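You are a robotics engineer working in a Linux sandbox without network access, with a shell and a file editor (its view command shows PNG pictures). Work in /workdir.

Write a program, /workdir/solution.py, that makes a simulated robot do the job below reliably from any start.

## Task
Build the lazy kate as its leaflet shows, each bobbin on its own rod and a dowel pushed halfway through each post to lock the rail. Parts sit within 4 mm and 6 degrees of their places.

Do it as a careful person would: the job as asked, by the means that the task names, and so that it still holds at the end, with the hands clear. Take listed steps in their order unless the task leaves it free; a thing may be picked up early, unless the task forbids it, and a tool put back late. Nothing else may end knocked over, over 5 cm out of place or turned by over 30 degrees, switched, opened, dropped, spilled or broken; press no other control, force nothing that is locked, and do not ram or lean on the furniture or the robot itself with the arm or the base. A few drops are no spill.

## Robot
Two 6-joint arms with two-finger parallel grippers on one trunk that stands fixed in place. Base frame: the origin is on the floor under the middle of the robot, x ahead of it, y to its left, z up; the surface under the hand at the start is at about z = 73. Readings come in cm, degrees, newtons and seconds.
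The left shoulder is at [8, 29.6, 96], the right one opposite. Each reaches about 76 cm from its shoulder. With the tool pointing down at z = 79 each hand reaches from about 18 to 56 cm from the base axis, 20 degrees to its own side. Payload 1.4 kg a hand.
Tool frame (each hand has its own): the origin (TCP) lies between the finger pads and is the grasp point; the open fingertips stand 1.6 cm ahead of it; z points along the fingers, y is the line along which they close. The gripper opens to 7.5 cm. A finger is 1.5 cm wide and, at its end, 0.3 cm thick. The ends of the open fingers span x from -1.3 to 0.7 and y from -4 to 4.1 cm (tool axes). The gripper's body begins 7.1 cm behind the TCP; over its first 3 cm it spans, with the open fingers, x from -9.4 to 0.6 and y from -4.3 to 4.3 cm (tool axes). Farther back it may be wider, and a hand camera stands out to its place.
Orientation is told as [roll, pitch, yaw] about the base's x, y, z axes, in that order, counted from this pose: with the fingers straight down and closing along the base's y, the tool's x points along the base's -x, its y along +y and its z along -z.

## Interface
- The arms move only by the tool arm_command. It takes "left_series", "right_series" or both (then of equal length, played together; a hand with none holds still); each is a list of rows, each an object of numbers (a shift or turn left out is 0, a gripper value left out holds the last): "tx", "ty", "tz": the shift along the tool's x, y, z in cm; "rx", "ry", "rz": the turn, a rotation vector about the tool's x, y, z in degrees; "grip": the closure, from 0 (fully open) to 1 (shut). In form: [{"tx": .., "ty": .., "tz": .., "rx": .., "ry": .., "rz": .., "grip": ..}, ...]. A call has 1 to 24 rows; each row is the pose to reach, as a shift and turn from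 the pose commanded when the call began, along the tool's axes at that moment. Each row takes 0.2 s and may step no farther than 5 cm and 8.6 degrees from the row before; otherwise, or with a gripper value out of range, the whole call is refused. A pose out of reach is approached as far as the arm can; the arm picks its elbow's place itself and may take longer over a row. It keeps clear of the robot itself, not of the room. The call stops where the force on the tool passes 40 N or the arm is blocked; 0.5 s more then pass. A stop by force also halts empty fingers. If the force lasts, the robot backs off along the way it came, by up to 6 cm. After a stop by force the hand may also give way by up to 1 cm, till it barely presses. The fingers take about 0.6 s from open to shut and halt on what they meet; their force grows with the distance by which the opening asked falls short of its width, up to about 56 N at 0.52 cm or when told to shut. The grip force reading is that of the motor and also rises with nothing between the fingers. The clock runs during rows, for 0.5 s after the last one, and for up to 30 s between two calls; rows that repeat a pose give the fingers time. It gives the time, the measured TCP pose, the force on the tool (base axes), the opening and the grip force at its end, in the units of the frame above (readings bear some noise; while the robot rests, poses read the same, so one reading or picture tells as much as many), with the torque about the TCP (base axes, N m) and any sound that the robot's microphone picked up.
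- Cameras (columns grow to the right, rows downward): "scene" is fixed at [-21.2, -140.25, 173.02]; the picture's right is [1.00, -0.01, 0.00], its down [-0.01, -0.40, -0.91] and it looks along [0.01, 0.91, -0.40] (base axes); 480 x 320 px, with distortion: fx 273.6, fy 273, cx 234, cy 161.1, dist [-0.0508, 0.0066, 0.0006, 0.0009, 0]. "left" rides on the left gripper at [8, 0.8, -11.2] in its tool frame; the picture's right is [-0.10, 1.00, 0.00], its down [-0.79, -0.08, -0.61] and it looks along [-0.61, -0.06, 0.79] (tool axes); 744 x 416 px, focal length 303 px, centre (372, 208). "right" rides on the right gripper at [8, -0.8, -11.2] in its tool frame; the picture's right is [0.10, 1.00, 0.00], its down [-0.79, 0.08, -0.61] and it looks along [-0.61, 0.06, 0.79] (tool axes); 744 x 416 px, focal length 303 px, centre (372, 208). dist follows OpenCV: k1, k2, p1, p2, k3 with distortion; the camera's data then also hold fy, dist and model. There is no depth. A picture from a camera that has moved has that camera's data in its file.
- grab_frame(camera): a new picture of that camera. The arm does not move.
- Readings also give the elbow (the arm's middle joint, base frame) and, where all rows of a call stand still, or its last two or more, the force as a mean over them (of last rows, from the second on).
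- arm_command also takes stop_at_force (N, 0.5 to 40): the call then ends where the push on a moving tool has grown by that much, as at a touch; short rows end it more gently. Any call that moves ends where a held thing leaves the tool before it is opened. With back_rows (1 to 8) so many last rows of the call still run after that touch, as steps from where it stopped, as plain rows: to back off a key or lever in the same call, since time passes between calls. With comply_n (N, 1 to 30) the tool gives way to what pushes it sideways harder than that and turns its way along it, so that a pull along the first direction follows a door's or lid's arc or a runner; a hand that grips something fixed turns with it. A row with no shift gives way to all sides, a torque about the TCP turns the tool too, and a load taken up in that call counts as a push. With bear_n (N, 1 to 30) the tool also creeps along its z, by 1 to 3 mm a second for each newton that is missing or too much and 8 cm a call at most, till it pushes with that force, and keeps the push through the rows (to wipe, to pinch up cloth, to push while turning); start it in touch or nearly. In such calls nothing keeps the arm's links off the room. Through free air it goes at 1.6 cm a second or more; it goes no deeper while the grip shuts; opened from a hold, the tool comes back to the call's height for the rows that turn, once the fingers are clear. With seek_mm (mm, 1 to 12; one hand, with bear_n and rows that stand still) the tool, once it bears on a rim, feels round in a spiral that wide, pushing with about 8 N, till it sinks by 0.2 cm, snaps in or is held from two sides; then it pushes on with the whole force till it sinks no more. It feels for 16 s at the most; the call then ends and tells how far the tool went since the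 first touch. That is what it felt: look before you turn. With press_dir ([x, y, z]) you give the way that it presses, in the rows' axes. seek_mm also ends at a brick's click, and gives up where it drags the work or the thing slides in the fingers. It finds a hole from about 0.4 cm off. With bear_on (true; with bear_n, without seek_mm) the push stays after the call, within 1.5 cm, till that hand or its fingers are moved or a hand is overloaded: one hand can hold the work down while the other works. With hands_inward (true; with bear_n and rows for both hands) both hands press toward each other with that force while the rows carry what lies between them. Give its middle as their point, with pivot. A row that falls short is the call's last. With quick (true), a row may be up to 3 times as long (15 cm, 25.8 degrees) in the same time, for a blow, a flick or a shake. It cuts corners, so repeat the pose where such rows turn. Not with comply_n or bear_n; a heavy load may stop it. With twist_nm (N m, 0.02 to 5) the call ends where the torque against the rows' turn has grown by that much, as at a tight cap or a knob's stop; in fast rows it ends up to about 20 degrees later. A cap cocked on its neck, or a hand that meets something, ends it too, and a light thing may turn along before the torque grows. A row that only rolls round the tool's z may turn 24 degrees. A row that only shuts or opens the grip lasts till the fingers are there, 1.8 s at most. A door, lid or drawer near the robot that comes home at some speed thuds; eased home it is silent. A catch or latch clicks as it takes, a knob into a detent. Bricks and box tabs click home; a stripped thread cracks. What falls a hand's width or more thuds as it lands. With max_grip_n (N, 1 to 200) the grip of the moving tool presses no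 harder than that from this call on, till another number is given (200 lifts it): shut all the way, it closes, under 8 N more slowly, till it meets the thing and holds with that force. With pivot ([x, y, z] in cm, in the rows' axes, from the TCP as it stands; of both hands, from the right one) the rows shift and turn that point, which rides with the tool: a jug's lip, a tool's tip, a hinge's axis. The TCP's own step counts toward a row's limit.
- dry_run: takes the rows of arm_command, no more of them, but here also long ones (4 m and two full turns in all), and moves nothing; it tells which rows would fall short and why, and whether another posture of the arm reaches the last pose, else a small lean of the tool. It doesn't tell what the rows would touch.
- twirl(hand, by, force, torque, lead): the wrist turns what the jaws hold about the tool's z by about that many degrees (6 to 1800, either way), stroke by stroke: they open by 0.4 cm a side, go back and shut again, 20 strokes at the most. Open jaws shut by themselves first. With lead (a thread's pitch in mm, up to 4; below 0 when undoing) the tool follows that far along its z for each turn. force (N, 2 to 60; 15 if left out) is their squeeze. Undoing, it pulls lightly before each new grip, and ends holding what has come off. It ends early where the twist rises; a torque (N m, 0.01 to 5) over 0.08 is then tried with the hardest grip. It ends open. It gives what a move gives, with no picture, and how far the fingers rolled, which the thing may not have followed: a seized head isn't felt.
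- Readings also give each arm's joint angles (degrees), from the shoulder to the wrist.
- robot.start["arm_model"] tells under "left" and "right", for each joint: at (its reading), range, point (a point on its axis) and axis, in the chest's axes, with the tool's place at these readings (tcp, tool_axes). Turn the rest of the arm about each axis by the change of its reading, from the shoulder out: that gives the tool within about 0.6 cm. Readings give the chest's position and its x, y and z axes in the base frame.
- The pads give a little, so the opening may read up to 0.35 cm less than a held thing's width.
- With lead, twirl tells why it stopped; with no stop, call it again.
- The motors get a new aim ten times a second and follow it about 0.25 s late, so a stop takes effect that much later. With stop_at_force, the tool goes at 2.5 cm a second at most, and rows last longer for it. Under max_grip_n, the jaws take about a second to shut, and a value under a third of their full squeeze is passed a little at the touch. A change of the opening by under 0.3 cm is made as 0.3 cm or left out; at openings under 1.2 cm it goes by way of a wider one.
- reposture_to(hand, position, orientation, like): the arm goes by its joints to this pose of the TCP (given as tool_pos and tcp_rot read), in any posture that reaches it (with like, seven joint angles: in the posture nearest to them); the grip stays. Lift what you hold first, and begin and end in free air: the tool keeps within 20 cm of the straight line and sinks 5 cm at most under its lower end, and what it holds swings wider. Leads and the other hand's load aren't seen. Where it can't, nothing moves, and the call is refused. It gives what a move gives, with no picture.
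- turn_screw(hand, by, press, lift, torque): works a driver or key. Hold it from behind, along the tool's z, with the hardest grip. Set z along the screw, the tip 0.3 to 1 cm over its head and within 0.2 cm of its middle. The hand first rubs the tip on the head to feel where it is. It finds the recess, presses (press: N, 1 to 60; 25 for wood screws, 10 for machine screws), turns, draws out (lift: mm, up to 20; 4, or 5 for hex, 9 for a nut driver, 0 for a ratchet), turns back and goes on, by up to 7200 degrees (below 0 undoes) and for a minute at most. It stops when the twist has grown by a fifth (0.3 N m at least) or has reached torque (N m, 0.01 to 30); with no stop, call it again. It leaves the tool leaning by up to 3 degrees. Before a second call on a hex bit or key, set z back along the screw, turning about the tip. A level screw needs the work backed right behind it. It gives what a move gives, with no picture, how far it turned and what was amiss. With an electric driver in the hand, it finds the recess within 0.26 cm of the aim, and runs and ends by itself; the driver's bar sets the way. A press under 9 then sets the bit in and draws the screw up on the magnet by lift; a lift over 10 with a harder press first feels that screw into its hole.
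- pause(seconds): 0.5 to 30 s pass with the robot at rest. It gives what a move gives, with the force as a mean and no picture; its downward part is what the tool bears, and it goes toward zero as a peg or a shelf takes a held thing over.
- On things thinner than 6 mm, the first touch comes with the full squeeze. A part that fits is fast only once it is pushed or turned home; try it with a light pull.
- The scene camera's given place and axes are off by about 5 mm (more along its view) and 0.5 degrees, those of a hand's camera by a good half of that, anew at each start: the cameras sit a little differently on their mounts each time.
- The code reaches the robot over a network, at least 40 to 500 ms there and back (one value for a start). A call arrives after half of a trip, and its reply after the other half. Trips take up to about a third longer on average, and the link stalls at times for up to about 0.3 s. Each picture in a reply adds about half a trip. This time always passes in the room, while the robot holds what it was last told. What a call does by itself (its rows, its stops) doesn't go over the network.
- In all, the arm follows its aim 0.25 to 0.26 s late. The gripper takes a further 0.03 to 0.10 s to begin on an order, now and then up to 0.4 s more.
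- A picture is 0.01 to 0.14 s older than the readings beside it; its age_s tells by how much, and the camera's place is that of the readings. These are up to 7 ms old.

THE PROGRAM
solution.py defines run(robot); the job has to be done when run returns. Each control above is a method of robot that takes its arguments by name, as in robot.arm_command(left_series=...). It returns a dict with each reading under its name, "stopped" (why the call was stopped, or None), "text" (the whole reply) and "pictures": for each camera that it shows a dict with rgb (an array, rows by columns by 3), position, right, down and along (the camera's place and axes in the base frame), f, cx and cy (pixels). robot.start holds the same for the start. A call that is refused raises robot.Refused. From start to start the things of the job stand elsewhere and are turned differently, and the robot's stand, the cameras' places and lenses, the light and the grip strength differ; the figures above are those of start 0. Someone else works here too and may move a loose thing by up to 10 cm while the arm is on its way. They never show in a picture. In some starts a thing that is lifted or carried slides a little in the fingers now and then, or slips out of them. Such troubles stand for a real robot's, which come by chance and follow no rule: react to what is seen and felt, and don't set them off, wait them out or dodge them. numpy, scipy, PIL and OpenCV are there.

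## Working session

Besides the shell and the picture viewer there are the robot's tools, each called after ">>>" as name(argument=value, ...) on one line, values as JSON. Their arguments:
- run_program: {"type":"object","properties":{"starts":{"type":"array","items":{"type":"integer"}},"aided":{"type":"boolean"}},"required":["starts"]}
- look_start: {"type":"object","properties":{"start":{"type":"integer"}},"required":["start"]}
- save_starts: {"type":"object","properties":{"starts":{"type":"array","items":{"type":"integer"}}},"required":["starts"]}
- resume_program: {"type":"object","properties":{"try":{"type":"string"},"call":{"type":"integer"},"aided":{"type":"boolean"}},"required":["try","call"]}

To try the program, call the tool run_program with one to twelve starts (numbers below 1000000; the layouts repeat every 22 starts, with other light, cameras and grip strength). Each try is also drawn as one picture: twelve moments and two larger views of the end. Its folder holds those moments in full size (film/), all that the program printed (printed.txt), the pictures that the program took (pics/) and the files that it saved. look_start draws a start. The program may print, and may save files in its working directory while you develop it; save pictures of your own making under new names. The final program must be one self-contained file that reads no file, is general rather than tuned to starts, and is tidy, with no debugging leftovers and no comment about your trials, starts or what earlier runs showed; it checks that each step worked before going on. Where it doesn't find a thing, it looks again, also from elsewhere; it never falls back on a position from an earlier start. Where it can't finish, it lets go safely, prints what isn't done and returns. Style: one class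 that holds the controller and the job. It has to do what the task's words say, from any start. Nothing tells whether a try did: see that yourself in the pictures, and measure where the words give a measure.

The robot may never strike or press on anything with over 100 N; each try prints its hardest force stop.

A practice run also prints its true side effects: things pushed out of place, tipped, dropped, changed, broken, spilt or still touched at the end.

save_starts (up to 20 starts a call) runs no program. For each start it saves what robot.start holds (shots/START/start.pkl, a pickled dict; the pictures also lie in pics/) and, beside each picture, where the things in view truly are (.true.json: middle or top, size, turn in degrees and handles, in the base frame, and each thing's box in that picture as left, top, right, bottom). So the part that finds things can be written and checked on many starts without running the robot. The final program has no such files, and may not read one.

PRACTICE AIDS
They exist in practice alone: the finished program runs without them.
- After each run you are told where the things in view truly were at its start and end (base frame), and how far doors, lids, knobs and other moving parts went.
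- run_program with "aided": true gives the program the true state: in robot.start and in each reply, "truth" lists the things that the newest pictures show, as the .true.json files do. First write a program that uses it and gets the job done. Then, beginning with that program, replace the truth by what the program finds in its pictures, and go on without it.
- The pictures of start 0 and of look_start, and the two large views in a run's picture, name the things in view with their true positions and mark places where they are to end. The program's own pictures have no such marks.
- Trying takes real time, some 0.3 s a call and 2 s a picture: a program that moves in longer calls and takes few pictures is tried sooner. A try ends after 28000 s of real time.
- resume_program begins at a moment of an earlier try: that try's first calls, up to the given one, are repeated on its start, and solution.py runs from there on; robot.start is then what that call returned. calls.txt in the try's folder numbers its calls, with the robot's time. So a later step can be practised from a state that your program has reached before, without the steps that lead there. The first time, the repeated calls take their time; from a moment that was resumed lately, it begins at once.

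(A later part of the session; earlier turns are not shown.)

```bash
cd /workdir && cat src/a_geom.py src/b_model.py
```

```text
"""Builds the lazy kate with two soft arms, guided by their hand cameras.

Lengths are in cm and angles in degrees. Poses are 4 x 4 matrices. The kit's frame has its origin on the mat
under the middle of the base, with x towards the leaflet, y to the left and z up.
"""
from types import SimpleNamespace

import cv2
import numpy as np
from scipy.sparse.csgraph import dijkstra
from scipy.spatial.transform import Rotation

X, Y, Z = np.eye(3)


# ---------------------------------------------------------------- poses

def turn(vector):
    """Rotation matrix of a rotation vector in degrees."""
    return cv2.Rodrigues(np.radians(np.asarray(vector, float)))[0]


def turn_of(matrix):
    """Rotation vector, in degrees, of a rotation matrix or of a pose."""
    return Rotation.from_matrix(matrix[:3, :3]).as_rotvec(degrees=True)


def pose(place=(0, 0, 0), axes=None):
    result = np.eye(4)
    result[:3, 3] = place
    if axes is not None:
        result[:3, :3] = axes
    return result


def inverse(frame):
    return pose(-frame[:3, :3].T @ frame[:3, 3], frame[:3, :3].T)


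def carry(frame, points):
    return np.asarray(points, float) @ frame[:3, :3].T + frame[:3, 3]


def shifted(frame, shift):
    return pose(frame[:3, 3] + shift, frame[:3, :3])


def twisted(frame, twist, centre):
    """The frame after a shift (twist[:3]) and a turn (twist[3:]) about a point."""
    axes = turn(twist[3:])
    return pose(centre + twist[:3] - axes @ centre, axes) @ frame


def twist_between(start, end, centre):
    """The twist about a point that brings one frame to another."""
    motion = end @ inverse(start)
    return np.r_[carry(motion, centre) - centre, turn_of(motion)]


def unit(vectors):
    return vectors / np.maximum(np.linalg.norm(vectors, axis=-1, keepdims=True), 1e-9)


def cross(a, b):
    return a[..., [1, 2, 0]] * b[..., [2, 0, 1]] - a[..., [2, 0, 1]] * b[..., [1, 2, 0]]


def angle_between(a, b):
    return float(np.degrees(np.arccos(np.clip(unit(a) @ unit(b), -1, 1))))


# ---------------------------------------------------------------- the kit's shapes

COLOURS = {
    'mat': (110, 140, 165), 'table': (175, 115, 70), 'pine': (225, 172, 100), 'walnut': (100, 60, 38),
    'leather': (115, 68, 50), 'cherry': (195, 115, 70), 'steel': (130, 112, 96), 'maple': (220, 195, 140),
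    'red': (160, 35, 40), 'yellow': (190, 160, 25), 'blue': (30, 50, 125), 'black': (42, 42, 44),
    'ring': (150, 125, 70), 'paper': (235, 228, 210), 'hole': (60, 42, 26), 'room': (200, 188, 175),
}


def block(colour, centre, size, bevel=0.0, axes=None, edges=True):
    return SimpleNamespace(kind='block', colour=colour, frame=pose(centre, axes), half=np.array(size) / 2,
                           bevel=bevel, edges=edges)


def cylinder(colour, centre, diameter, length, bevel=0.0, axes=None, edges=True):
    solid = block(colour, centre, (diameter, diameter, length), bevel, axes, edges)
    solid.kind = 'cylinder'
    return solid


def hole(centre, size, axes=None):
    """The mouth of a hole in a face: round for one size, else rectangular."""
    half = np.r_[np.broadcast_to(size, 2), 0] / 2
    return SimpleNamespace(kind='slot' if np.ndim(size) else 'bore', colour='hole', frame=pose(centre, axes),
                           half=half, bevel=0.0, edges=True)


def body(name, solids, frame=None):
    return SimpleNamespace(name=name, solids=solids, frame=np.eye(4) if frame is None else frame)


def without(things, unwanted):
    return [thing for thing in things if not any(thing is other for other in unwanted)]


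FLIP = turn((180, 0, 0))
BASE_TOP = 2.4
ROW_X = 1.2
POST_Y = 12.8
ROD_Y = 7.0
CROSS_HOLE = 14.7
GUIDE_HOLE = (-3.7, -3.5)
PEG_HOLE = (-3.5, 10.0)
POST_STANDS = [(0, 26), (0, 35)]
ROD_STANDS = [(10, 24), (10, 30.5), (10, 37)]
WASHER_STANDS = [(-10, 23), (-10, 30.5), (-10, 38)]
DOWEL_STANDS = [(-12.5, -24), (-12.5, -30)]
GUIDE_STAND = (10, -37)
PEG_STAND = (-11, -37)
RAIL_STAND = (-14, 0)

BASE = [block('pine', (0, 0, 1.2), (11.2, 31, 2.4)),
        *[hole((ROW_X, y, BASE_TOP), (1.42, 1.82)) for y in (-POST_Y, POST_Y)],
        *[hole((ROW_X, y, BASE_TOP), 0.78) for y in (-ROD_Y, 0, ROD_Y)],
        hole((*GUIDE_HOLE, BASE_TOP), (0.83, 1.23)), hole((*PEG_HOLE, BASE_TOP), 1.03)]
BOARD = [block('mat', (9, 0, -0.45), (58, 86, 0.9)),
         block('pine', (-6.05, 0, 0.3), (0.7, 18.6, 0.6)),
         *[block('pine', (0, y, 0.3), (6.7, 0.75, 0.6)) for y in (-15.97, 15.97)],
         *[block('pine', (x, y, 1.0), (2.9, 3.3, 2.0)) for x, y in POST_STANDS],
         *[block('pine', (x, y, 1.5), (2.3, 2.3, 3.0)) for x, y in ROD_STANDS],
         block('pine', (*GUIDE_STAND, 0.85), (2.3, 2.7, 1.7)),
         block('pine', (*PEG_STAND, 0.85), (2.5, 2.5, 1.7)), hole((*PEG_STAND, 1.7), 1.1),
         *[block('pine', (x + dx, y, 0.72), (0.8, 1.9, 1.44), edges=False) for x, y in DOWEL_STANDS for dx in (-2, 2)],
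         *[block('pine', (x, y, 0.4), (2.2, 2.2, 0.8), edges=False) for x, y in WASHER_STANDS],
         *[block('pine', (RAIL_STAND[0], y, 0.4), (3.6, 0.8, 0.8), edges=False) for y in (-10, 10)]]
POST = [block('walnut', (0, 0, 0.9), (1.4, 1.8, 1.8)), block('walnut', (0, 0, 7.4), (2.38, 2.78, 11.2), 0.15),
        block('walnut', (0, 0, 14.6), (1.4, 1.8, 3.2), 0.05),
        *[hole((0.7 * side, 0, CROSS_HOLE), 0.78, turn((0, 90 * side, 0))) for side in (-1, 1)]]
ROD = [cylinder('steel', (0, 0, 7.5), 0.78, 15, 0.2)]
WASHER = [cylinder('leather', (0, 0, 0.25), 4.18, 0.5), hole((0, 0, 0.5), 0.95), hole((0, 0, 0), 0.95, FLIP)]
DOWEL = [cylinder('cherry', (0, 0, 3.2), 0.7, 6.4, 0.1)]
RAIL = [block('pine', (0, 0, 0.6), (3, 30, 1.2)),
        *[hole((0, y, z), size, axes) for z, axes in ((1.2, None), (0, FLIP)) for y, size in
          ((-POST_Y, (1.49, 1.88)), (-ROD_Y, 1.06), (0, 1.06), (ROD_Y, 1.06), (POST_Y, (1.49, 1.88)))]]
GUIDE = [block('maple', (0, 0, 0.75), (0.8, 1.2, 1.5)), block('maple', (0, 0, 4.05), (1.38, 1.8, 5.1), 0.15),
         cylinder('ring', (0, 0, 7.55), 1.8, 0.25, axes=turn((0, 90, 0)), edges=False)]
PEG = [cylinder('black', (0, 0, 0.8), 0.97, 1.6, 0.1), cylinder('black', (0, 0, 2.15), 1.38, 1.3, 0.1),
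       cylinder('black', (0, 0, 3.7), 2.18, 2.0, 0.3)]


def bobbin_shape(colour):
    return [cylinder('maple', (0, 0, 0.25), 5.58, 0.5), cylinder(colour, (0, 0, 5), 4.82, 9, 0.5),
            cylinder('maple', (0, 0, 9.75), 5.58, 0.5), hole((0, 0, 10), 0.85), hole((0, 0, 0), 0.85, FLIP)]


TABLE = [block('table', (18.5, 0, -2.4), (79, 126, 3), edges=False), block('room', (0, 75, 30), (120, 20, 80), edges=False)]
LEAFLET = [block('paper', (28.1, 0, 13.25), (0.6, 42, 32.6), axes=turn((0, 35.6, 0)), edges=False)]
TRUNK = [block('black', (1, 0, 70), (26, 92, 40)), block('black', (-2, 0, 120), (10, 10, 70))]
KIT_GUESS = (44, 3, 73.9)
LOOSE_HEIGHT = 11.0
```

```bash
cd /workdir && cat src/c_vision.py
```

```text
# ---------------------------------------------------------------- pictures

def tone(rgb):
    """Log brightness and two log colour ratios: their differences do not depend on light or colour cast."""
    red, green, blue = np.moveaxis(np.log(np.asarray(rgb, np.float32) + 12), -1, 0)
    return np.stack([(red + green + blue) / 6, red - green, (red + green) / 2 - blue], -1)


TONES = {name: tone(rgb) for name, rgb in COLOURS.items()}


def make_view(picture):
    """A camera's picture with its lens and its pose (x right, y down, z along)."""
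    rgb = np.asarray(picture['rgb'], np.float32)
    axes = Rotation.from_matrix(np.array([picture['right'], picture['down'], picture['along']]).T).as_matrix()
    return SimpleNamespace(rgb=rgb, tone=tone(cv2.GaussianBlur(rgb, (0, 0), 0.7)), focal=picture['f'],
                           centre=np.array([picture['cx'], picture['cy']]) - 0.5,
                           frame=pose(picture['position'], axes), hidden=np.zeros(rgb.shape[:2], bool))


def project(view, points):
    """Pixels and depths of points."""
    local = (points - view.frame[:3, 3]) @ view.frame[:3, :3]
    return local[..., :2] / np.maximum(local[..., 2:], 0.1) * view.focal + view.centre, local[..., 2]


def rays_of(view, pixels):
    flat = (np.asarray(pixels, float) - view.centre) / view.focal
    return unit(np.concatenate([flat, np.ones_like(flat[..., :1])], -1)) @ view.frame[:3, :3].T


def in_sight(view, pixels, margin=3):
    """Which pixels lie in the picture and not behind the fingers."""
    height, width = view.hidden.shape
    inside = np.all((pixels > margin) & (pixels < (width - 1 - margin, height - 1 - margin)), -1)
    spots = np.where(inside[..., None], pixels + 0.5, 0).astype(int)
    return inside & ~view.hidden[spots[..., 1], spots[..., 0]]


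def cast(bodies, origin, rays):
    """For each ray: the distance to the first solid, that solid's tone, and its label."""
    reach = np.full(len(rays), 1e3)
    tones = np.tile(TONES['room'], (len(rays), 1))
    owner = np.full(len(rays), -1)
    for index, thing in enumerate(bodies):
        for label, solid in enumerate(thing.solids, 100 * index):
            if solid.colour == 'hole':
                continue
            frame = thing.frame @ solid.frame
            offset = frame[:3, 3] - origin
            near = np.flatnonzero(offset @ offset - (rays @ offset) ** 2 < solid.half @ solid.half)
            if not len(near):
                continue
            start, way = -offset @ frame[:3, :3], rays[near] @ frame[:3, :3] + 1e-9
            low, high = (-solid.half - start) / way, (solid.half - start) / way
            enter, leave = np.minimum(low, high), np.maximum(low, high)
            if solid.kind == 'cylinder':
                a, b = (way[:, :2] ** 2).sum(1), way[:, :2] @ start[:2]
                square = b * b - a * (start[:2] @ start[:2] - solid.half[0] ** 2)
                root = np.sign(square) * np.sqrt(np.abs(square))
                enter[:, :2], leave[:, :2] = ((-b - root) / a)[:, None], ((-b + root) / a)[:, None]
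            enter, leave = enter.max(1), leave.min(1)
            hit = (enter < leave) & (enter > 0) & (enter < reach[near])
            reach[near[hit]], tones[near[hit]], owner[near[hit]] = enter[hit], TONES[solid.colour], label
    return reach, tones, owner


def solid_outline(solid, eye, spacing):
    """Points on a solid's edges as seen from eye, with tangents, outward ways and kinds, in its own frame.

    Kinds: 0 a silhouette, 1 a crease between two faces in view, 2 a hole's mouth.
    """
    half, bevel, found = solid.half, solid.bevel, []

    def add(points, tangents, outward, kind):
        found.append(np.column_stack([points, np.broadcast_to(tangents, points.shape),
                                      np.broadcast_to(outward, points.shape), np.broadcast_to(kind, len(points))]))

    def along(axis, least=2):
        length = max(half[axis] - bevel - 0.6 * spacing, 0.4 * half[axis])
        return np.linspace(-length, length, int(np.clip(2 * length / spacing, least, 70)))[:, None] * np.eye(3)[axis]

    def ring(least):
        count = 2 * int(np.clip(np.pi * half[0] / spacing, least, 30))
        angles = (np.arange(count) + 0.5) * 2 * np.pi / count
        return np.column_stack([np.cos(angles), np.sin(angles), np.zeros(count)])

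    if solid.kind == 'bore' and eye[2] > 0.2 * np.linalg.norm(eye):
        radial = ring(8)
        add(radial * half[0], cross(Z, radial), radial, 2)
    elif solid.kind == 'slot' and eye[2] > 0.2 * np.linalg.norm(eye):
        for axis in (0, 1):
            for side in (np.eye(3)[1 - axis], -np.eye(3)[1 - axis]):
                add(along(axis, 4) + side * half, np.eye(3)[axis], side, 2)
    elif solid.kind == 'block':
        for axis in range(3):
            for first in (np.eye(3)[axis - 1], -np.eye(3)[axis - 1]):
                for second in (np.eye(3)[axis - 2], -np.eye(3)[axis - 2]):
                    corner = (first + second) * (half - bevel)
                    facing = int((eye - corner) @ first > bevel) + int((eye - corner) @ second > bevel)
                    if facing == 1 or (facing == 2 and not bevel):
                        side = unit(cross(np.eye(3)[axis], eye - corner))
                        side *= np.sign(side @ (first + second) + 1e-9)
                        add(along(axis) + corner + bevel * side, np.eye(3)[axis], side, facing - 1)
    elif solid.kind == 'cylinder':
        distance = np.linalg.norm(eye[:2])
        if distance > 1.05 * half[0]:
            toward, sine = np.r_[eye[:2], 0] / distance, half[0] / distance
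            for sign in (-1, 1):
                side = sine * toward + sign * np.sqrt(1 - sine ** 2) * cross(Z, toward)
                add(along(2) + half[0] * side, Z, side, 0)
        radial = ring(6)
        for end in (Z, -Z):
            points = radial * (half[0] - bevel) + end * (half[2] - bevel)
            facing = (((eye - points) * radial).sum(1) > bevel).astype(int) + ((eye - points) @ end > bevel)
            side = unit(cross(cross(Z, radial), eye - points))
            side *= np.sign((side * (radial + end)).sum(1, keepdims=True) + 1e-9)
            keep = (facing == 1) | ((facing == 2) & (bevel == 0))
            add((points + 0.8 * bevel * side)[keep], cross(Z, radial)[keep], side[keep], facing[keep] - 1)
    return np.vstack(found) if found else np.zeros((0, 10))


def outline(view, bodies, scene, spacing=4.0):
    """The edges of some bodies that a view should show within a scene, with the contrast expected across each."""
    eye, rows = view.frame[:3, 3], [np.zeros((0, 15))]
    for thing in bodies:
        index = next(k for k, other in enumerate(scene) if other is thing)
        for label, solid in enumerate(thing.solids, 100 * index):
            frame = thing.frame @ solid.frame
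            local = (frame[:3, 3] - eye) @ view.frame[:3, :3]
            if not solid.edges or np.any(np.abs(local[:2]) > local[2] * np.array([1.3, 0.75]) + 1.7 * solid.half.max()):
                continue
            edge = solid_outline(solid, carry(inverse(frame), eye), spacing * np.linalg.norm(local) / view.focal)
            rows.append(np.column_stack([carry(frame, edge[:, :3]), edge[:, 3:6] @ frame[:3, :3].T,
                                         edge[:, 6:9] @ frame[:3, :3].T, edge[:, 9],
                                         np.tile([*TONES[solid.colour], label, solid.bevel], (len(edge), 1))]))
    rows = np.vstack(rows)
    pixels, depth = project(view, rows[:, :3])
    keep = (depth > 2) & in_sight(view, pixels)
    rows, pixels = rows[keep], pixels[keep]
    points, kind = rows[:, :3], rows[:, 9].astype(int)
    tangent = unit(project(view, points + 0.01 * rows[:, 3:6])[0] - pixels)
    normal = tangent[:, ::-1] * (1, -1)
    normal *= np.sign(((project(view, points + 0.01 * rows[:, 6:9])[0] - pixels) * normal).sum(1, keepdims=True))
    count, distance = len(points), np.linalg.norm(points - eye, axis=1)
    beyond = pixels + (2 + 0.45 * rows[:, 14] * view.focal / distance)[:, None] * normal
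    reach, tones, owner = cast(scene, eye, rays_of(view, np.vstack([pixels, beyond, pixels - 2 * normal])))
    reach = np.where(owner.reshape(3, count) == rows[:, 13], distance, reach.reshape(3, count))
    contrast = rows[:, 10:13] - tones[count:2 * count]
    contrast[kind == 2] = (-0.5, 0, 0)
    strength = np.linalg.norm(contrast, axis=1)
    keep = (reach[0] > distance - 0.45) & (reach.min(0) > distance - 1.0)
    keep &= (kind == 1) | (strength > 0.12)
    contrast[kind == 1] = (1, 0, 0)
    return SimpleNamespace(points=points[keep], normal=normal[keep], kind=kind[keep], contrast=unit(contrast[keep]),
                           strength=np.where(kind == 1, 0.25, strength)[keep])


def sample(image, pixels):
    """The image at fractional pixels, given as rows by columns by 2."""
    return cv2.remap(image, pixels.astype(np.float32), None, cv2.INTER_LINEAR, borderMode=cv2.BORDER_REPLICATE)


def edge_scores(edges, steps):
    """How well steps in tone (edges by places by 3) match the contrast expected at each edge, from 0 to 1."""
    match = np.einsum('nsc,nc->ns', steps, edges.contrast)
    match = np.where(edges.kind[:, None] == 1, np.abs(match), np.maximum(match, 0))
    return match / (match + 0.25 * edges.strength[:, None] + 0.04)


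def find_edges(view, edges, width):
    """Searches across each expected edge. Gives the pixel found and how sure it is."""
    pixels = project(view, edges.points)[0]
    offsets = np.arange(-width - 3, width + 3.1, 0.5)
    line = pixels[:, None] + offsets[:, None] * edges.normal[:, None]
    aside = edges.normal[:, None, ::-1] * (0.7, -0.7)
    tones = sample(view.tone, line)
    colours = (sample(view.rgb, line + aside) + sample(view.rgb, line - aside) + sample(view.rgb, line)) / 3
    scores = edge_scores(edges, tones[:, 4:-8] - tones[:, 8:-4])
    peak = np.pad((scores[:, 1:-1] >= scores[:, :-2]) & (scores[:, 1:-1] > scores[:, 2:]), ((0, 0), (1, 1)))
    best = np.argmax(scores * peak * np.exp(-0.5 * (offsets[6:-6] / (1.3 * width)) ** 2), 1)
    rows = np.arange(len(best))
    window = colours[rows[:, None], best[:, None] + np.arange(1, 12)]
    step = window[:, :2].mean(1) - window[:, -2:].mean(1)
    slope = np.einsum('nsc,nc->ns', window[:, :-2] - window[:, 2:], step)
    slope = np.maximum(slope - 0.3 * slope.max(1, keepdims=True), 0) + 1e-6
    offset = offsets[best + 6] + slope @ np.linspace(-2, 2, 9) / slope.sum(1)
    found = pixels + offset[:, None] * edges.normal
    return found, (scores * peak)[rows, best] * in_sight(view, found)


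def edge_slopes(view, edges, points, centre):
    """How far each edge moves across itself, in pixels, for each part of a twist of its body about a point."""
    local = (points - view.frame[:3, 3]) @ view.frame[:3, :3]
    inward = -(edges.normal * local[:, :2]).sum(1) / local[:, 2]
    slope = (np.column_stack([edges.normal, inward]) * view.focal / local[:, 2:]) @ view.frame[:3, :3].T
    return np.hstack([slope, np.radians(cross(points - centre, slope))])


def thinned(edges, count):
    pick = np.linspace(0, len(edges.points) - 1, min(len(edges.points), count)).astype(int)
    return SimpleNamespace(**{name: values[pick] for name, values in vars(edges).items()})


def edge_support(view, edges, spots, stride):
    """How well a view supports each of many placings of some edges (edges by placings by 2)."""
    across = stride * edges.normal[:, None]
    scores = edge_scores(edges, sample(view.tone, spots - across) - sample(view.tone, spots + across))
    return np.where(edges.kind == 1, 0.3, 1.0) @ np.where(in_sight(view, spots), scores, 0.3)


def best_shift(view, edges, width):
    """The shift in pixels, up to a width, at which the expected edges match the picture best."""
    edges, stride = thinned(edges, 260), 1.5 if width < 12 else 2.5
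    steps = np.arange(-(width // stride), width // stride + 1) * stride
    shifts = np.stack(np.meshgrid(steps, steps), -1).reshape(-1, 2)
    support = edge_support(view, edges, project(view, edges.points)[0][:, None] + shifts, stride)
    return shifts[np.argmax(support / len(edges.points) - 0.035 * ((shifts / width) ** 2).sum(1))]


def fit_twist(sightings, centre, offset, spread, width):
    """The twist about a point that lays edges onto what views show, held to a prior.

    sightings: pairs of a view and edges. The prior puts the twist at -offset, with the covariance spread.
    Gives the twist, its covariance and, for each sighting, which edges were found where they should be.
    """
    found = [find_edges(view, edges, width) for view, edges in sightings]
    prior = np.linalg.inv(spread)
    twist, agree, information = np.zeros(6), [], prior
    for scale in np.geomspace(max(0.7 * width, 1.0), max(0.2 * width, 0.7), 5):
        information, pull, agree = prior.copy(), -prior @ (twist + offset), []
        motion = twisted(np.eye(4), twist, centre)
        for (view, edges), (pixels, sure) in zip(sightings, found):
            points = carry(motion, edges.points)
            miss = ((pixels - project(view, points)[0]) * edges.normal).sum(1)
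            weight = np.clip((sure - 0.2) / 0.35, 0, 1) * np.array([1.0, 0.3, 1.5])[edges.kind]
            weight = weight / (1 + (miss / scale) ** 2) ** 2 / scale ** 2
            slopes = edge_slopes(view, edges, points, centre)
            information += slopes.T @ (slopes * weight[:, None])
            pull += slopes.T @ (weight * miss)
            agree.append((np.abs(miss) < 1.2) & (sure > 0.3))
        twist = twist + np.linalg.solve(information, pull)
    return twist, np.linalg.inv(information), agree


def spread_of(shift, angle):
    """Covariance of a twist from its deviations."""
    return np.diag(np.r_[np.broadcast_to(shift, 3), np.broadcast_to(angle, 3)] ** 2.0)


def wobble(lever, shift, angle):
    """Covariance of the twist about a point when a body moves and turns about a pivot; lever leads from it there."""
    transfer = np.eye(6)
    transfer[:3, 3:] = np.radians(cross(np.eye(3), np.asarray(lever, float))).T
    return transfer @ spread_of(shift, angle) @ transfer.T


def share_found(sightings, agree):
    """The share of outline points that were found, creases left out, and how many were looked for."""
    flags = np.concatenate([ok[edges.kind != 1] for (_, edges), ok in zip(sightings, agree)] + [np.zeros(0, bool)])
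    return (flags.mean() if len(flags) else 0.0), len(flags)


def fit_camera(view, bodies, scene, spread, search):
    """Corrects a view's pose by the edges of bodies whose places are known. search is in pixels."""
    guess = view.frame
    result = SimpleNamespace(share=0.0, count=0, spread=spread)
    edges = outline(view, bodies, scene)
    if len(edges.points) < 20:
        return result
    right, down = best_shift(view, edges, search) / view.focal
    view.frame = view.frame @ pose(axes=turn(np.degrees([down, -right, 0]) * 0.85))
    for width in [w for w in (14, 9) if w < search] + [6, 4, 2.5, 2]:
        edges = outline(view, bodies, scene)
        if len(edges.points) < 20:
            break
        centre = view.frame[:3, 3]
        twist, result.spread, agree = fit_twist([(view, edges)], centre, -twist_between(guess, view.frame, centre),
                                                spread, width)
        view.frame = inverse(twisted(np.eye(4), twist, centre)) @ view.frame
        result.share, result.count = share_found([(view, edges)], agree)
    return result


def fit_body(views, thing, scene, frame, guess, spread):
    """Fits a body's pose to its edges in some views, beginning at a frame. spread, about its middle, holds it to a guess."""
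    moved = body(thing.name, thing.solids, frame)
    scene = without(scene, [thing]) + [moved]
    result = SimpleNamespace(share=0.0, count=0, spread=spread, frame=frame)
    for width in (7, 4.5, 3, 2, 2):
        sightings = [(view, outline(view, [moved], scene, 3.0)) for view in views]
        sightings = [(view, edges) for view, edges in sightings if len(edges.points) > 3]
        if not sightings:
            break
        centre = carry(moved.frame, thing.middle)
        offset = twist_between(guess, moved.frame, carry(guess, thing.middle))
        twist, result.spread, agree = fit_twist(sightings, centre, offset, spread, width)
        result.frame = moved.frame = twisted(moved.frame, twist, centre)
        result.share, result.count = share_found(sightings, agree)
    return result


def scan_body(views, thing, scene, centre, spread):
    """Tries many twists about a point, drawn from a spread. Gives the body's pose after the best, if it is clearly better."""
    sightings = [(view, thinned(outline(view, [thing], scene, 3.0), 130)) for view in views]
    sightings = [(view, edges) for view, edges in sightings if len(edges.points) > 3]
    if not sightings:
        return None
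    random, best = np.random.default_rng(0), np.zeros(6)
    for scale, stride, count in ((1.5, 2.5, 4000), (0.3, 1.5, 600)):
        twists = best + random.multivariate_normal(np.zeros(6), spread, count) * random.uniform(0, scale, (count, 1))
        twists[:2] = np.zeros(6), best
        turns, total = Rotation.from_rotvec(twists[:, 3:], degrees=True).as_matrix(), 0
        for view, edges in sightings:
            points = (turns @ (edges.points - centre).T).transpose(2, 0, 1) + centre + twists[:, :3]
            total = total + edge_support(view, edges, project(view, points)[0], stride)
        winner = np.argmax(total)
        best = twists[winner]
    return twisted(thing.frame, best, centre) if total[winner] > 1.06 * total[0] + 1 else None
```

```bash
cd /workdir && cat src/d_arm.py src/e_errors.py
```

```text
# ---------------------------------------------------------------- the arms

TOOL_DOWN = np.diag([-1.0, 1.0, -1.0])
FULL_GAP = 7.5
TAKING_PLAY, LEAVING_PLAY = 1.8, 0.8
JOINT_LEVERS = np.array([0.8, 0.8, 0.6, 0.35, 0.3, 0.2])

# A finger's outline from its own camera, as (x, y beyond the pad, z) in the tool frame.
FINGER_BACK = np.array([(0.6, 0.31, 1.55), (0.6, 0.455, 0.8), (0.6, 0.6, -0.11), (0.6, 0.745, -0.9),
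                        (0.6, 0.985, -1.65), (0.6, 1.265, -2.3), (0.6, 1.5, -2.95), (0.6, 1.745, -3.45)])
FINGER_PAD = np.array([(0.5, 0.05, 1.6), (-0.45, 0.05, 1.6), (-0.9, 0.055, 1.16), (-1.27, 0.06, 0.77),
                       (-1.6, 0.05, 0.33), (-1.96, 0.065, -0.04), (-2.33, 0.08, -0.4)])
FINGER_ROOT = np.array([(0.6, 2.7, -5.2), (0.6, 2.9, -7), (-9.4, 2.9, -7), (-9.4, 0, -6), (-5, 0, -3.4), (0.6, 0, -7)])
# Balls (x, y, z, radius) that cover one finger and the rest of the hand.
FINGER_BALLS = np.array([(x, radius, z, radius) for z, radius, xs in [
    (1.38, 0.22, (0.4, 0.0, -0.4)), (0.6, 0.27, (0.35, -0.4, -1.1)), (-0.5, 0.38, (0.25, -0.9, -2.0)),
    (-1.9, 0.58, (0.05, -1.5, -3.0)), (-3.5, 0.9, (-0.25, -2.3, -4.3)), (-5.6, 1.35, (-0.7, -3.2, -5.7, -8.1))]
    for x in xs])
HAND_BALLS = np.array([(x, y, -8.2, 1.6) for x in (-0.9, -3.3, -5.7, -8.0) for y in (-3.4, -1.1, 1.1, 3.4)]
                      + [(-4.4, 0, -11.5, 3.2), (-4.4, 0, -14.5, 3.2), (-4.4, 0, -17.5, 3.5), (-8.0, 0, -11, 1.8),
                         (0.5, 0, -12.7, 1.0), (3, 0, -12.6, 1.1), (5.5, 0, -12.4, 1.3), (8.6, 0, -12.1, 2.6)])


def tool_axes(tilt, heading, roll=0.0):
    """Axes of a tool that leans forward from pointing down, towards a heading, rolled about its own z."""
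    return turn((0, 0, heading)) @ turn((0, -tilt, 0)) @ TOOL_DOWN @ turn((0, 0, roll))


def spin(axis, angles):
    """Rotation matrices about one of the three axes."""
    cosine, sine = np.cos(np.radians(angles)), np.sin(np.radians(angles))
    result = np.zeros(np.shape(angles) + (3, 3))
    first, second = (axis + 1) % 3, (axis + 2) % 3
    result[..., axis, axis] = 1
    result[..., first, first] = result[..., second, second] = cosine
    result[..., second, first], result[..., first, second] = sine, -sine
    return result


def make_linkage(model, chest):
    """The arm's links in its reference posture: upper arm up, forearm ahead, tool down. Joints count from there."""
    joints, reference = [0, 1, 3, 4, 5, 6], np.array([0, 0, 90, 90, 90, 0])
    points = np.vstack([np.array(model['point'])[joints], model['tcp']]) + chest
    axes = unit(np.array(model['axis'], float)[joints])
    for k, change in enumerate(reference - np.array(model['at'])[joints]):
        motion = twisted(np.eye(4), np.r_[0, 0, 0, axes[k] * change], points[k])
        points[k:], axes[k:] = carry(motion, points[k:]), axes[k:] @ motion[:3, :3].T
    points[4, :2] = points[5, :2]
    limits = (np.array(model['range'])[joints] - reference[:, None]) * np.sign(axes.sum(1))[:, None]
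    return SimpleNamespace(foot=points[0], links=np.diff(points[[0, 1, 2, 3, 4, 6]], axis=0), limits=np.sort(limits))


def forward(linkage, joints):
    """Tool poses for joint angles (any number by 6), with a point on each joint's axis and the axes."""
    joints = np.asarray(joints, float)
    frames = [spin(2, joints[..., 0])]
    for k, axis in enumerate((1, 1, 1, 0, 2)):
        frames.append(frames[-1] @ spin(axis, joints[..., k + 1]))
    points = [np.broadcast_to(linkage.foot, joints.shape[:-1] + (3,))]
    for k, link in zip((0, 1, 2, 3, 5), linkage.links):
        points.append(points[-1] + frames[k] @ link)
    tool = np.zeros(joints.shape[:-1] + (4, 4))
    tool[..., :3, :3], tool[..., :3, 3], tool[..., 3, 3] = frames[5] @ TOOL_DOWN, points[5], 1
    axes = [frame[..., axis] for frame, axis in zip(frames, (2, 1, 1, 1, 0, 2))]
    return tool, np.stack(points[:5] + points[4:5], -2), np.stack(axes, -2)


def backward(linkage, tools):
    """Joint angles, elbow up, for tool poses. Out of reach, the arm comes out stretched."""
    axes = tools[..., :3, :3] @ TOOL_DOWN
    wrist = tools[..., :3, 3] - axes @ linkage.links[4] - linkage.foot
    swing = np.degrees(np.arctan2(wrist[..., 1], wrist[..., 0]))
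    local = spin(2, -swing) @ axes
    pitch = np.arctan2(local[..., 0, 2], local[..., 2, 2])
    side = -np.arcsin(np.clip(local[..., 1, 2], -1, 1))
    roll = np.arctan2(local[..., 1, 0], local[..., 1, 1])
    offset, upper, fore, drop = linkage.links[:4, 2] + 1j * linkage.links[:4, 0]
    span = wrist[..., 2] + 1j * np.hypot(wrist[..., 0], wrist[..., 1]) - offset - drop * np.exp(1j * pitch)
    bend = np.arccos(np.clip((abs(span) ** 2 - abs(upper) ** 2 - abs(fore) ** 2) / (2 * abs(upper * fore)), -1, 1))
    elbow = bend - np.angle(fore / upper)
    shoulder = np.angle(span / (upper + fore * np.exp(1j * elbow)))
    rest = np.degrees(np.stack([shoulder, elbow, pitch - shoulder - elbow, side, roll], -1))
    return np.concatenate([swing[..., None], rest], -1)


def joint_room(linkage, joints):
    """Degrees left before the nearest joint limit or a nearly stretched elbow."""
    stretched = -np.degrees(np.arctan2(linkage.links[2, 0], linkage.links[2, 2]))
    room = np.minimum(joints - linkage.limits[:, 0], linkage.limits[:, 1] - joints)
    room[..., 2] = np.minimum(room[..., 2], joints[..., 2] - stretched - 16)
    room[..., 4] -= 10
    return room.min(-1)


def sag_torques(points, axes):
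    """Roughly the torque that the arm's own weight puts on each joint, in N m."""
    centres = np.array([(points[1] + points[2]) / 2, (points[2] + points[3]) / 2, points[4], points[4] - 6 * axes[5]])
    weights = np.array([15, 10, 4.5, 9]) * (np.array([1, 2, 3, 5]) >= np.arange(6)[:, None])
    moments = (cross(centres - points[:, None], -Z) * weights[..., None]).sum(1) / 100
    return (moments * axes).sum(1)


def hand_balls(gap):
    """Balls that cover a hand, for one gap between its fingers or for each of many."""
    finger = FINGER_BALLS + np.asarray(gap)[..., None, None] * (0, 0.5, 0, 0)
    rest = np.broadcast_to(HAND_BALLS, finger.shape[:-2] + HAND_BALLS.shape)
    return np.concatenate([finger, finger * (1, -1, 1, 1), rest], -2)


def shape_balls(solids):
    """Balls that roughly fill a shape."""
    balls = []
    for solid in solids:
        if solid.colour == 'hole':
            continue
        radius = min(solid.half.min(), 1.2)
        counts = np.ceil((solid.half - radius) / max(radius, 0.5) - 0.05).astype(int) + 1
        spans = [np.linspace(radius - half, half - radius, count) for half, count in zip(solid.half, counts)]
        grid = np.stack(np.meshgrid(*spans), -1).reshape(-1, 3)
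        if solid.kind == 'cylinder':
            rim = np.abs(grid[:, :2]).max(1) > solid.half[0] - radius - 1e-6
            grid = grid[rim]
            grid[:, :2] = unit(grid[:, :2]) * (solid.half[0] - radius)
        balls.append(np.column_stack([carry(solid.frame, grid), np.full(len(grid), radius)]))
    return np.vstack(balls)


def place_balls(frames, balls):
    """Balls carried by each of some poses."""
    centres = balls[..., :3] @ np.swapaxes(frames[..., :3, :3], -1, -2) + frames[..., None, :3, 3]
    return np.concatenate([centres, np.broadcast_to(balls[..., 3:], centres.shape[:-1] + (1,))], -1)


def link_balls(points):
    """Balls along the upper arm, the forearm and the wrist, from the joints' points."""
    steps = [(1, 0.5, 4.5), (1, 0.75, 4.5), (1, 1.0, 5.5), (2, 0.2, 5.0), (2, 0.4, 4.0), (2, 0.6, 4.0), (2, 0.8, 4.0),
             (2, 1.0, 4.8), (3, 0.6, 5.0), (3, 1.0, 5.8)]
    centres = np.stack([points[..., k, :] * (1 - share) + points[..., k + 1, :] * share for k, share, _ in steps], -2)
    radii = np.broadcast_to(np.array(steps)[:, 2:], centres.shape[:-1] + (1,))
    return np.concatenate([centres, radii], -1)


def clearance(balls, bodies, horizon=6.0):
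    """For each set of balls, its least distance from some bodies, up to a horizon."""
    flat = balls.reshape(-1, 4)
    least = np.full(len(flat), horizon)
    low, high = (flat[:, :3] - flat[:, 3:] - horizon).T.copy(), (flat[:, :3] + flat[:, 3:] + horizon).T.copy()
    for thing in bodies:
        for solid in thing.solids:
            if solid.colour == 'hole':
                continue
            frame = thing.frame @ solid.frame
            extent = np.abs(frame[:3, :3]) @ solid.half
            near = np.flatnonzero(low[2] < frame[2, 3] + extent[2])
            for axis in (1, 0):
                near = near[(low[axis, near] < frame[axis, 3] + extent[axis])
                            & (high[axis, near] > frame[axis, 3] - extent[axis])]
            if not len(near):
                continue
            local = np.abs((flat[near, :3] - frame[:3, 3]) @ frame[:3, :3])
            if solid.kind == 'cylinder':
                local[:, 0] = local[:, 1] = np.hypot(local[:, 0], local[:, 1])
            beyond = (local - solid.half)[:, int(solid.kind == 'cylinder'):]
            distance = np.linalg.norm(np.maximum(beyond, 0), axis=1) + np.minimum(beyond.max(1), 0)
            least[near] = np.minimum(least[near], distance - flat[near, 3])
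    return least.reshape(balls.shape[:-1]).min(-1)


def ball_clearance(balls, others):
    """For each set of balls, its least distance from one other set."""
    squares = (balls[..., :3] ** 2).sum(-1)[..., None] + (others[:, :3] ** 2).sum(-1) - 2 * balls[..., :3] @ others[:, :3].T
    return (np.sqrt(np.maximum(squares, 0)) - balls[..., 3:] - others[:, 3]).min((-1, -2))


def lowest(balls):
    return (balls[..., 2] - balls[..., 3]).min(-1)


def stirring(count, radius, way):
    """Shifts that circle round a way, out to a radius and back to the middle."""
    steps = np.arange(count)
    radii = radius * np.minimum(np.minimum(0.4 + 1.2 * steps / count, 1), (count - 1 - steps) / 3)
    first = unit(cross(way, Y if abs(way[1]) < 0.7 else X))
    angles = np.radians(45 * steps)[:, None]
    return radii[:, None] * (np.cos(angles) * first + np.sin(angles) * cross(way, first))


def hide_balls(view, balls):
    """Marks what some balls cover in a view as hidden."""
    mask = view.hidden.astype(np.uint8)
    for (pixel, depth), radius in zip(zip(*project(view, balls[:, :3])), balls[:, 3]):
        if depth > radius and np.abs(pixel).max() < 2000:
            cv2.circle(mask, tuple(pixel.astype(int)), int((radius + 0.3) * view.focal / depth), 1, -1)
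    view.hidden = mask > 0


def hide_fingers(view, tool, gap):
    """Marks what a hand's own fingers cover in its view as hidden."""
    mask = np.zeros(view.hidden.shape, np.uint8)
    pieces = [np.array([(x, y, z) for x in (-9.4, 0.7) for y in (-6.5, 6.5) for z in (-6.1, -9)])]
    for sign in (-1, 1):
        for corners in (np.vstack([FINGER_BACK[:4], FINGER_PAD]), np.vstack([FINGER_BACK[3:], FINGER_PAD[-1:], FINGER_ROOT])):
            pieces.append((corners + (0, gap / 2, 0)) * (1, sign, 1))
    for corners in pieces:
        cv2.fillConvexPoly(mask, cv2.convexHull(project(view, carry(tool, corners))[0].round().astype(np.int32)), 1)
    view.hidden = cv2.dilate(mask, np.ones((7, 7), np.uint8)) > 0


def finger_edges(view, gap):
    """The fingers' edges, for a view whose pose is given in the tool frame."""
    points, normals = [], []
    for sign in (-1, 1):
        for line, outward in ((FINGER_BACK, 1), (FINGER_PAD, -1)):
            line = (line + (0, gap / 2, 0)) * (1, sign, 1)
            for start, end in zip(line[:-1], line[1:]):
                across = unit(np.subtract(*project(view, np.array([end, start]))[0]))[::-1] * (1, -1)
                points += [start + (end - start) * share for share in (0.15, 0.38, 0.62, 0.85)]
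                normals += [across * np.sign(across[0] * sign * outward)] * 4
        tip = np.array([(0.6, sign * (gap / 2 + y), 1.6) for y in (0.12, 0.15, 0.18, 0.21, 0.24)])
        points, normals = points + list(tip), normals + [np.array([0.0, -1.0])] * len(tip)
    count = len(points)
    return SimpleNamespace(points=np.array(points), normal=np.array(normals), kind=np.zeros(count, int),
                           contrast=np.tile([-1.0, 0, 0], (count, 1)), strength=np.full(count, 0.4))


def fit_mount(views, gaps, nominal):
    """Where a camera truly sits in its tool's frame, from the fingers in its pictures. None if they don't show."""
    views = [SimpleNamespace(**{**vars(view), 'frame': nominal, 'hidden': np.zeros_like(view.hidden)}) for view in views]
    best = (0.45, None)
    for depth in (-0.7, 0.0, 0.7):
        mount = nominal @ pose((0, 0, depth))
        views[0].frame = mount
        shift = best_shift(views[0], finger_edges(views[0], gaps[0]), 30)
        mount = mount @ pose(np.r_[-shift * (14.5 - depth) / views[0].focal, 0])
        for width in (8, 5, 3, 2, 2):
            for view in views:
                view.frame = mount
            sightings = [(view, finger_edges(view, gap)) for view, gap in zip(views, gaps)]
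            twist, _, agree = fit_twist(sightings, mount[:3, 3], -twist_between(nominal, mount, mount[:3, 3]),
                                        spread_of(0.5, 0.15), width)
            mount = inverse(twisted(np.eye(4), twist, mount[:3, 3])) @ mount
        best = max(best, (share_found(sightings, agree)[0], mount), key=lambda pair: pair[0])
    return best[1]


# ---------------------------------------------------------------- where an arm truly is

# An arm's errors, six numbers each: its foot's pose, joint offsets, flex, backlash, passing joint errors,
# the tool's pose on the wrist, and the pose of the held part in the fingers.
FOOT, JOINT_TERMS, PASSING, BEND, HOLD = slice(0, 6), slice(6, 30), slice(24, 30), slice(30, 36), slice(36, 42)
ERROR_SPREAD = np.array([[3, 3, 2, 1.2, 1.2, 3], [2.5] * 6, [0.01, 0.15, 0.2, 0.5, 0.5, 0.3], [0.1] * 6,
                         [0.08, 0.08, 0.1, 0.15, 0.15, 0.15], [0.25, 0.25, 0.25, 0.4, 0.4, 0.4], [0.01] * 6]).ravel()
USUAL_TERMS = np.array([[0] * 6, [0, 0.12, 0.15, 0.6, 0.6, 0], [-0.1] * 6, [0] * 6], float)
PICTURE_NOISE = spread_of(0.02, 0.05)


def read_pose(reply, side):
    axes = Rotation.from_euler('xyz', reply[side + '_tcp_rot'], degrees=True).as_matrix()
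    return pose(reply[side + '_tool_pos'], axes @ TOOL_DOWN)


def make_arm(start, side):
    linkage = make_linkage(start['arm_model'][side], np.array(start['chest position']))
    read = read_pose(start, side)
    camera = inverse(read) @ make_view(start['pictures'][side]).frame
    arm = SimpleNamespace(side=side, linkage=linkage, read=read, read_joints=backward(linkage, read),
                          read_camera=camera, camera=camera, gap=start[side + '_finger_gap'], sense=np.zeros(6),
                          foot=np.eye(4), terms=USUAL_TERMS.copy(), bend=np.eye(4), hold=np.eye(4), part=None,
                          width=0.0, home=None,
                          spread=np.diag(ERROR_SPREAD ** 2))
    locate(arm)
    return arm


def error_factors(arm, joints):
    """What each of the joint terms is multiplied by in a posture."""
    return np.array([np.ones(6), sag_torques(*forward(arm.linkage, joints)[1:]), arm.sense, np.ones(6)])


def locate(arm):
    """Works out the true joints and tool pose from the readings, and carries the held part along."""
    arm.joints = arm.read_joints + (arm.terms * error_factors(arm, arm.read_joints)).sum(0)
    arm.tool = tool_at(arm, arm.joints)
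    if arm.part:
        arm.part.frame = arm.tool @ arm.hold


def tool_at(arm, joints):
    return arm.foot @ forward(arm.linkage, joints)[0] @ arm.bend


def joints_for(arm, tools):
    return backward(arm.linkage, inverse(arm.foot) @ tools @ inverse(arm.bend))


def reading_for(arm, joints):
    """The pose that the tool would read in a true posture."""
    guess = joints - arm.joints + arm.read_joints
    return forward(arm.linkage, joints - (arm.terms * error_factors(arm, guess)).sum(0))[0]


def follow(arm, read):
    """Takes in a new reading. The farther the arm went, the less is left of its passing errors."""
    joints = backward(arm.linkage, read)
    step = joints - arm.read_joints
    arm.read, arm.read_joints, arm.sense = read, joints, np.clip(arm.sense + step / 0.2, -1, 1)
    keep = np.ones(len(ERROR_SPREAD))
    keep[PASSING] = np.exp(-np.abs(step).sum() / 60 - np.minimum(np.abs(step), 1) / 8)
    arm.terms[3] *= keep[PASSING]
    arm.spread = arm.spread * np.outer(keep, keep) + np.diag((1 - keep ** 2) * ERROR_SPREAD ** 2)
    locate(arm)


def error_slopes(arm, centre, of_arm=1.0, of_hold=0.0):
    """The twist about a point that each error gives the tool (of_arm) and a part within the fingers (of_hold)."""
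    def screws(points, axes):
        return np.hstack([np.radians(cross(axes, centre - points)), axes]).T

    def free(frame):
        return np.hstack([np.vstack([frame[:3, :3], np.zeros((3, 3))]), screws(frame[:3, 3], frame[:3, :3].T)])

    points, axes = forward(arm.linkage, arm.joints)[1:]
    joints = screws(carry(arm.foot, points), axes @ arm.foot[:3, :3].T)
    own = np.hstack([free(np.eye(4)), *[joints * factor for factor in error_factors(arm, arm.read_joints)],
                     free(arm.tool)])
    return np.hstack([of_arm * own, of_hold * free(arm.tool)])


def absorb(arm, slopes, twist, prior, posterior, trust=0.15):
    """Kalman update of an arm's errors by a fit that went from a prior to a posterior spread and found a twist."""
    seen = trust * (np.linalg.inv(posterior) - np.linalg.inv(prior))
    soften = np.linalg.inv(np.eye(6) + seen @ PICTURE_NOISE)
    seen, pull = soften @ seen, trust * soften @ np.linalg.solve(posterior, twist)
    gain = arm.spread @ slopes.T @ np.linalg.inv(np.eye(6) + seen @ slopes @ arm.spread @ slopes.T)
    step = gain @ pull
    spread = arm.spread - gain @ seen @ slopes @ arm.spread
    arm.spread = (spread + spread.T) / 2
    arm.terms += step[JOINT_TERMS].reshape(4, 6)
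    arm.foot = twisted(arm.foot, step[FOOT], np.zeros(3))
    arm.bend = arm.bend @ twisted(np.eye(4), step[BEND], np.zeros(3))
    arm.hold = twisted(arm.hold, step[HOLD], np.zeros(3))
    locate(arm)


def hold_spread(shift, angle):
    """How a part may move between the pads, which nearly fix it in three ways of the six."""
    return spread_of((shift, 0.04, shift), (1.0, angle, 1.0))


def set_hold(arm, frame, shift, angle):
    """Takes the held part to lie at a pose, give or take a shift and an angle."""
    arm.hold, arm.part.frame = inverse(arm.tool) @ frame, frame
    arm.spread[HOLD], arm.spread[:, HOLD] = 0, 0
    arm.spread[HOLD, HOLD] = hold_spread(shift, angle)


def grips_width(arm, width):
    """Whether the fingers' gap fits a thing of that width."""
    return width - 0.5 < arm.gap < width + 0.35


def load_balls(arm):
    """Balls that fill the held part, in the tool's frame. None for an empty hand."""
    return place_balls(arm.hold, shape_balls(arm.part.solids)) if arm.part else None


def arm_balls(arm, joints, gap, load=None):
    """Balls that cover an arm, and a load, in each of some true postures."""
    tools, points, _ = forward(arm.linkage, joints)
    tools = arm.foot @ tools @ arm.bend
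    groups = [place_balls(tools, hand_balls(gap)), link_balls(carry(arm.foot, points))]
    return np.concatenate(groups if load is None else groups + [place_balls(tools, load)], -2)


def own_balls(arm):
    return arm_balls(arm, arm.joints, arm.gap, load_balls(arm))
```

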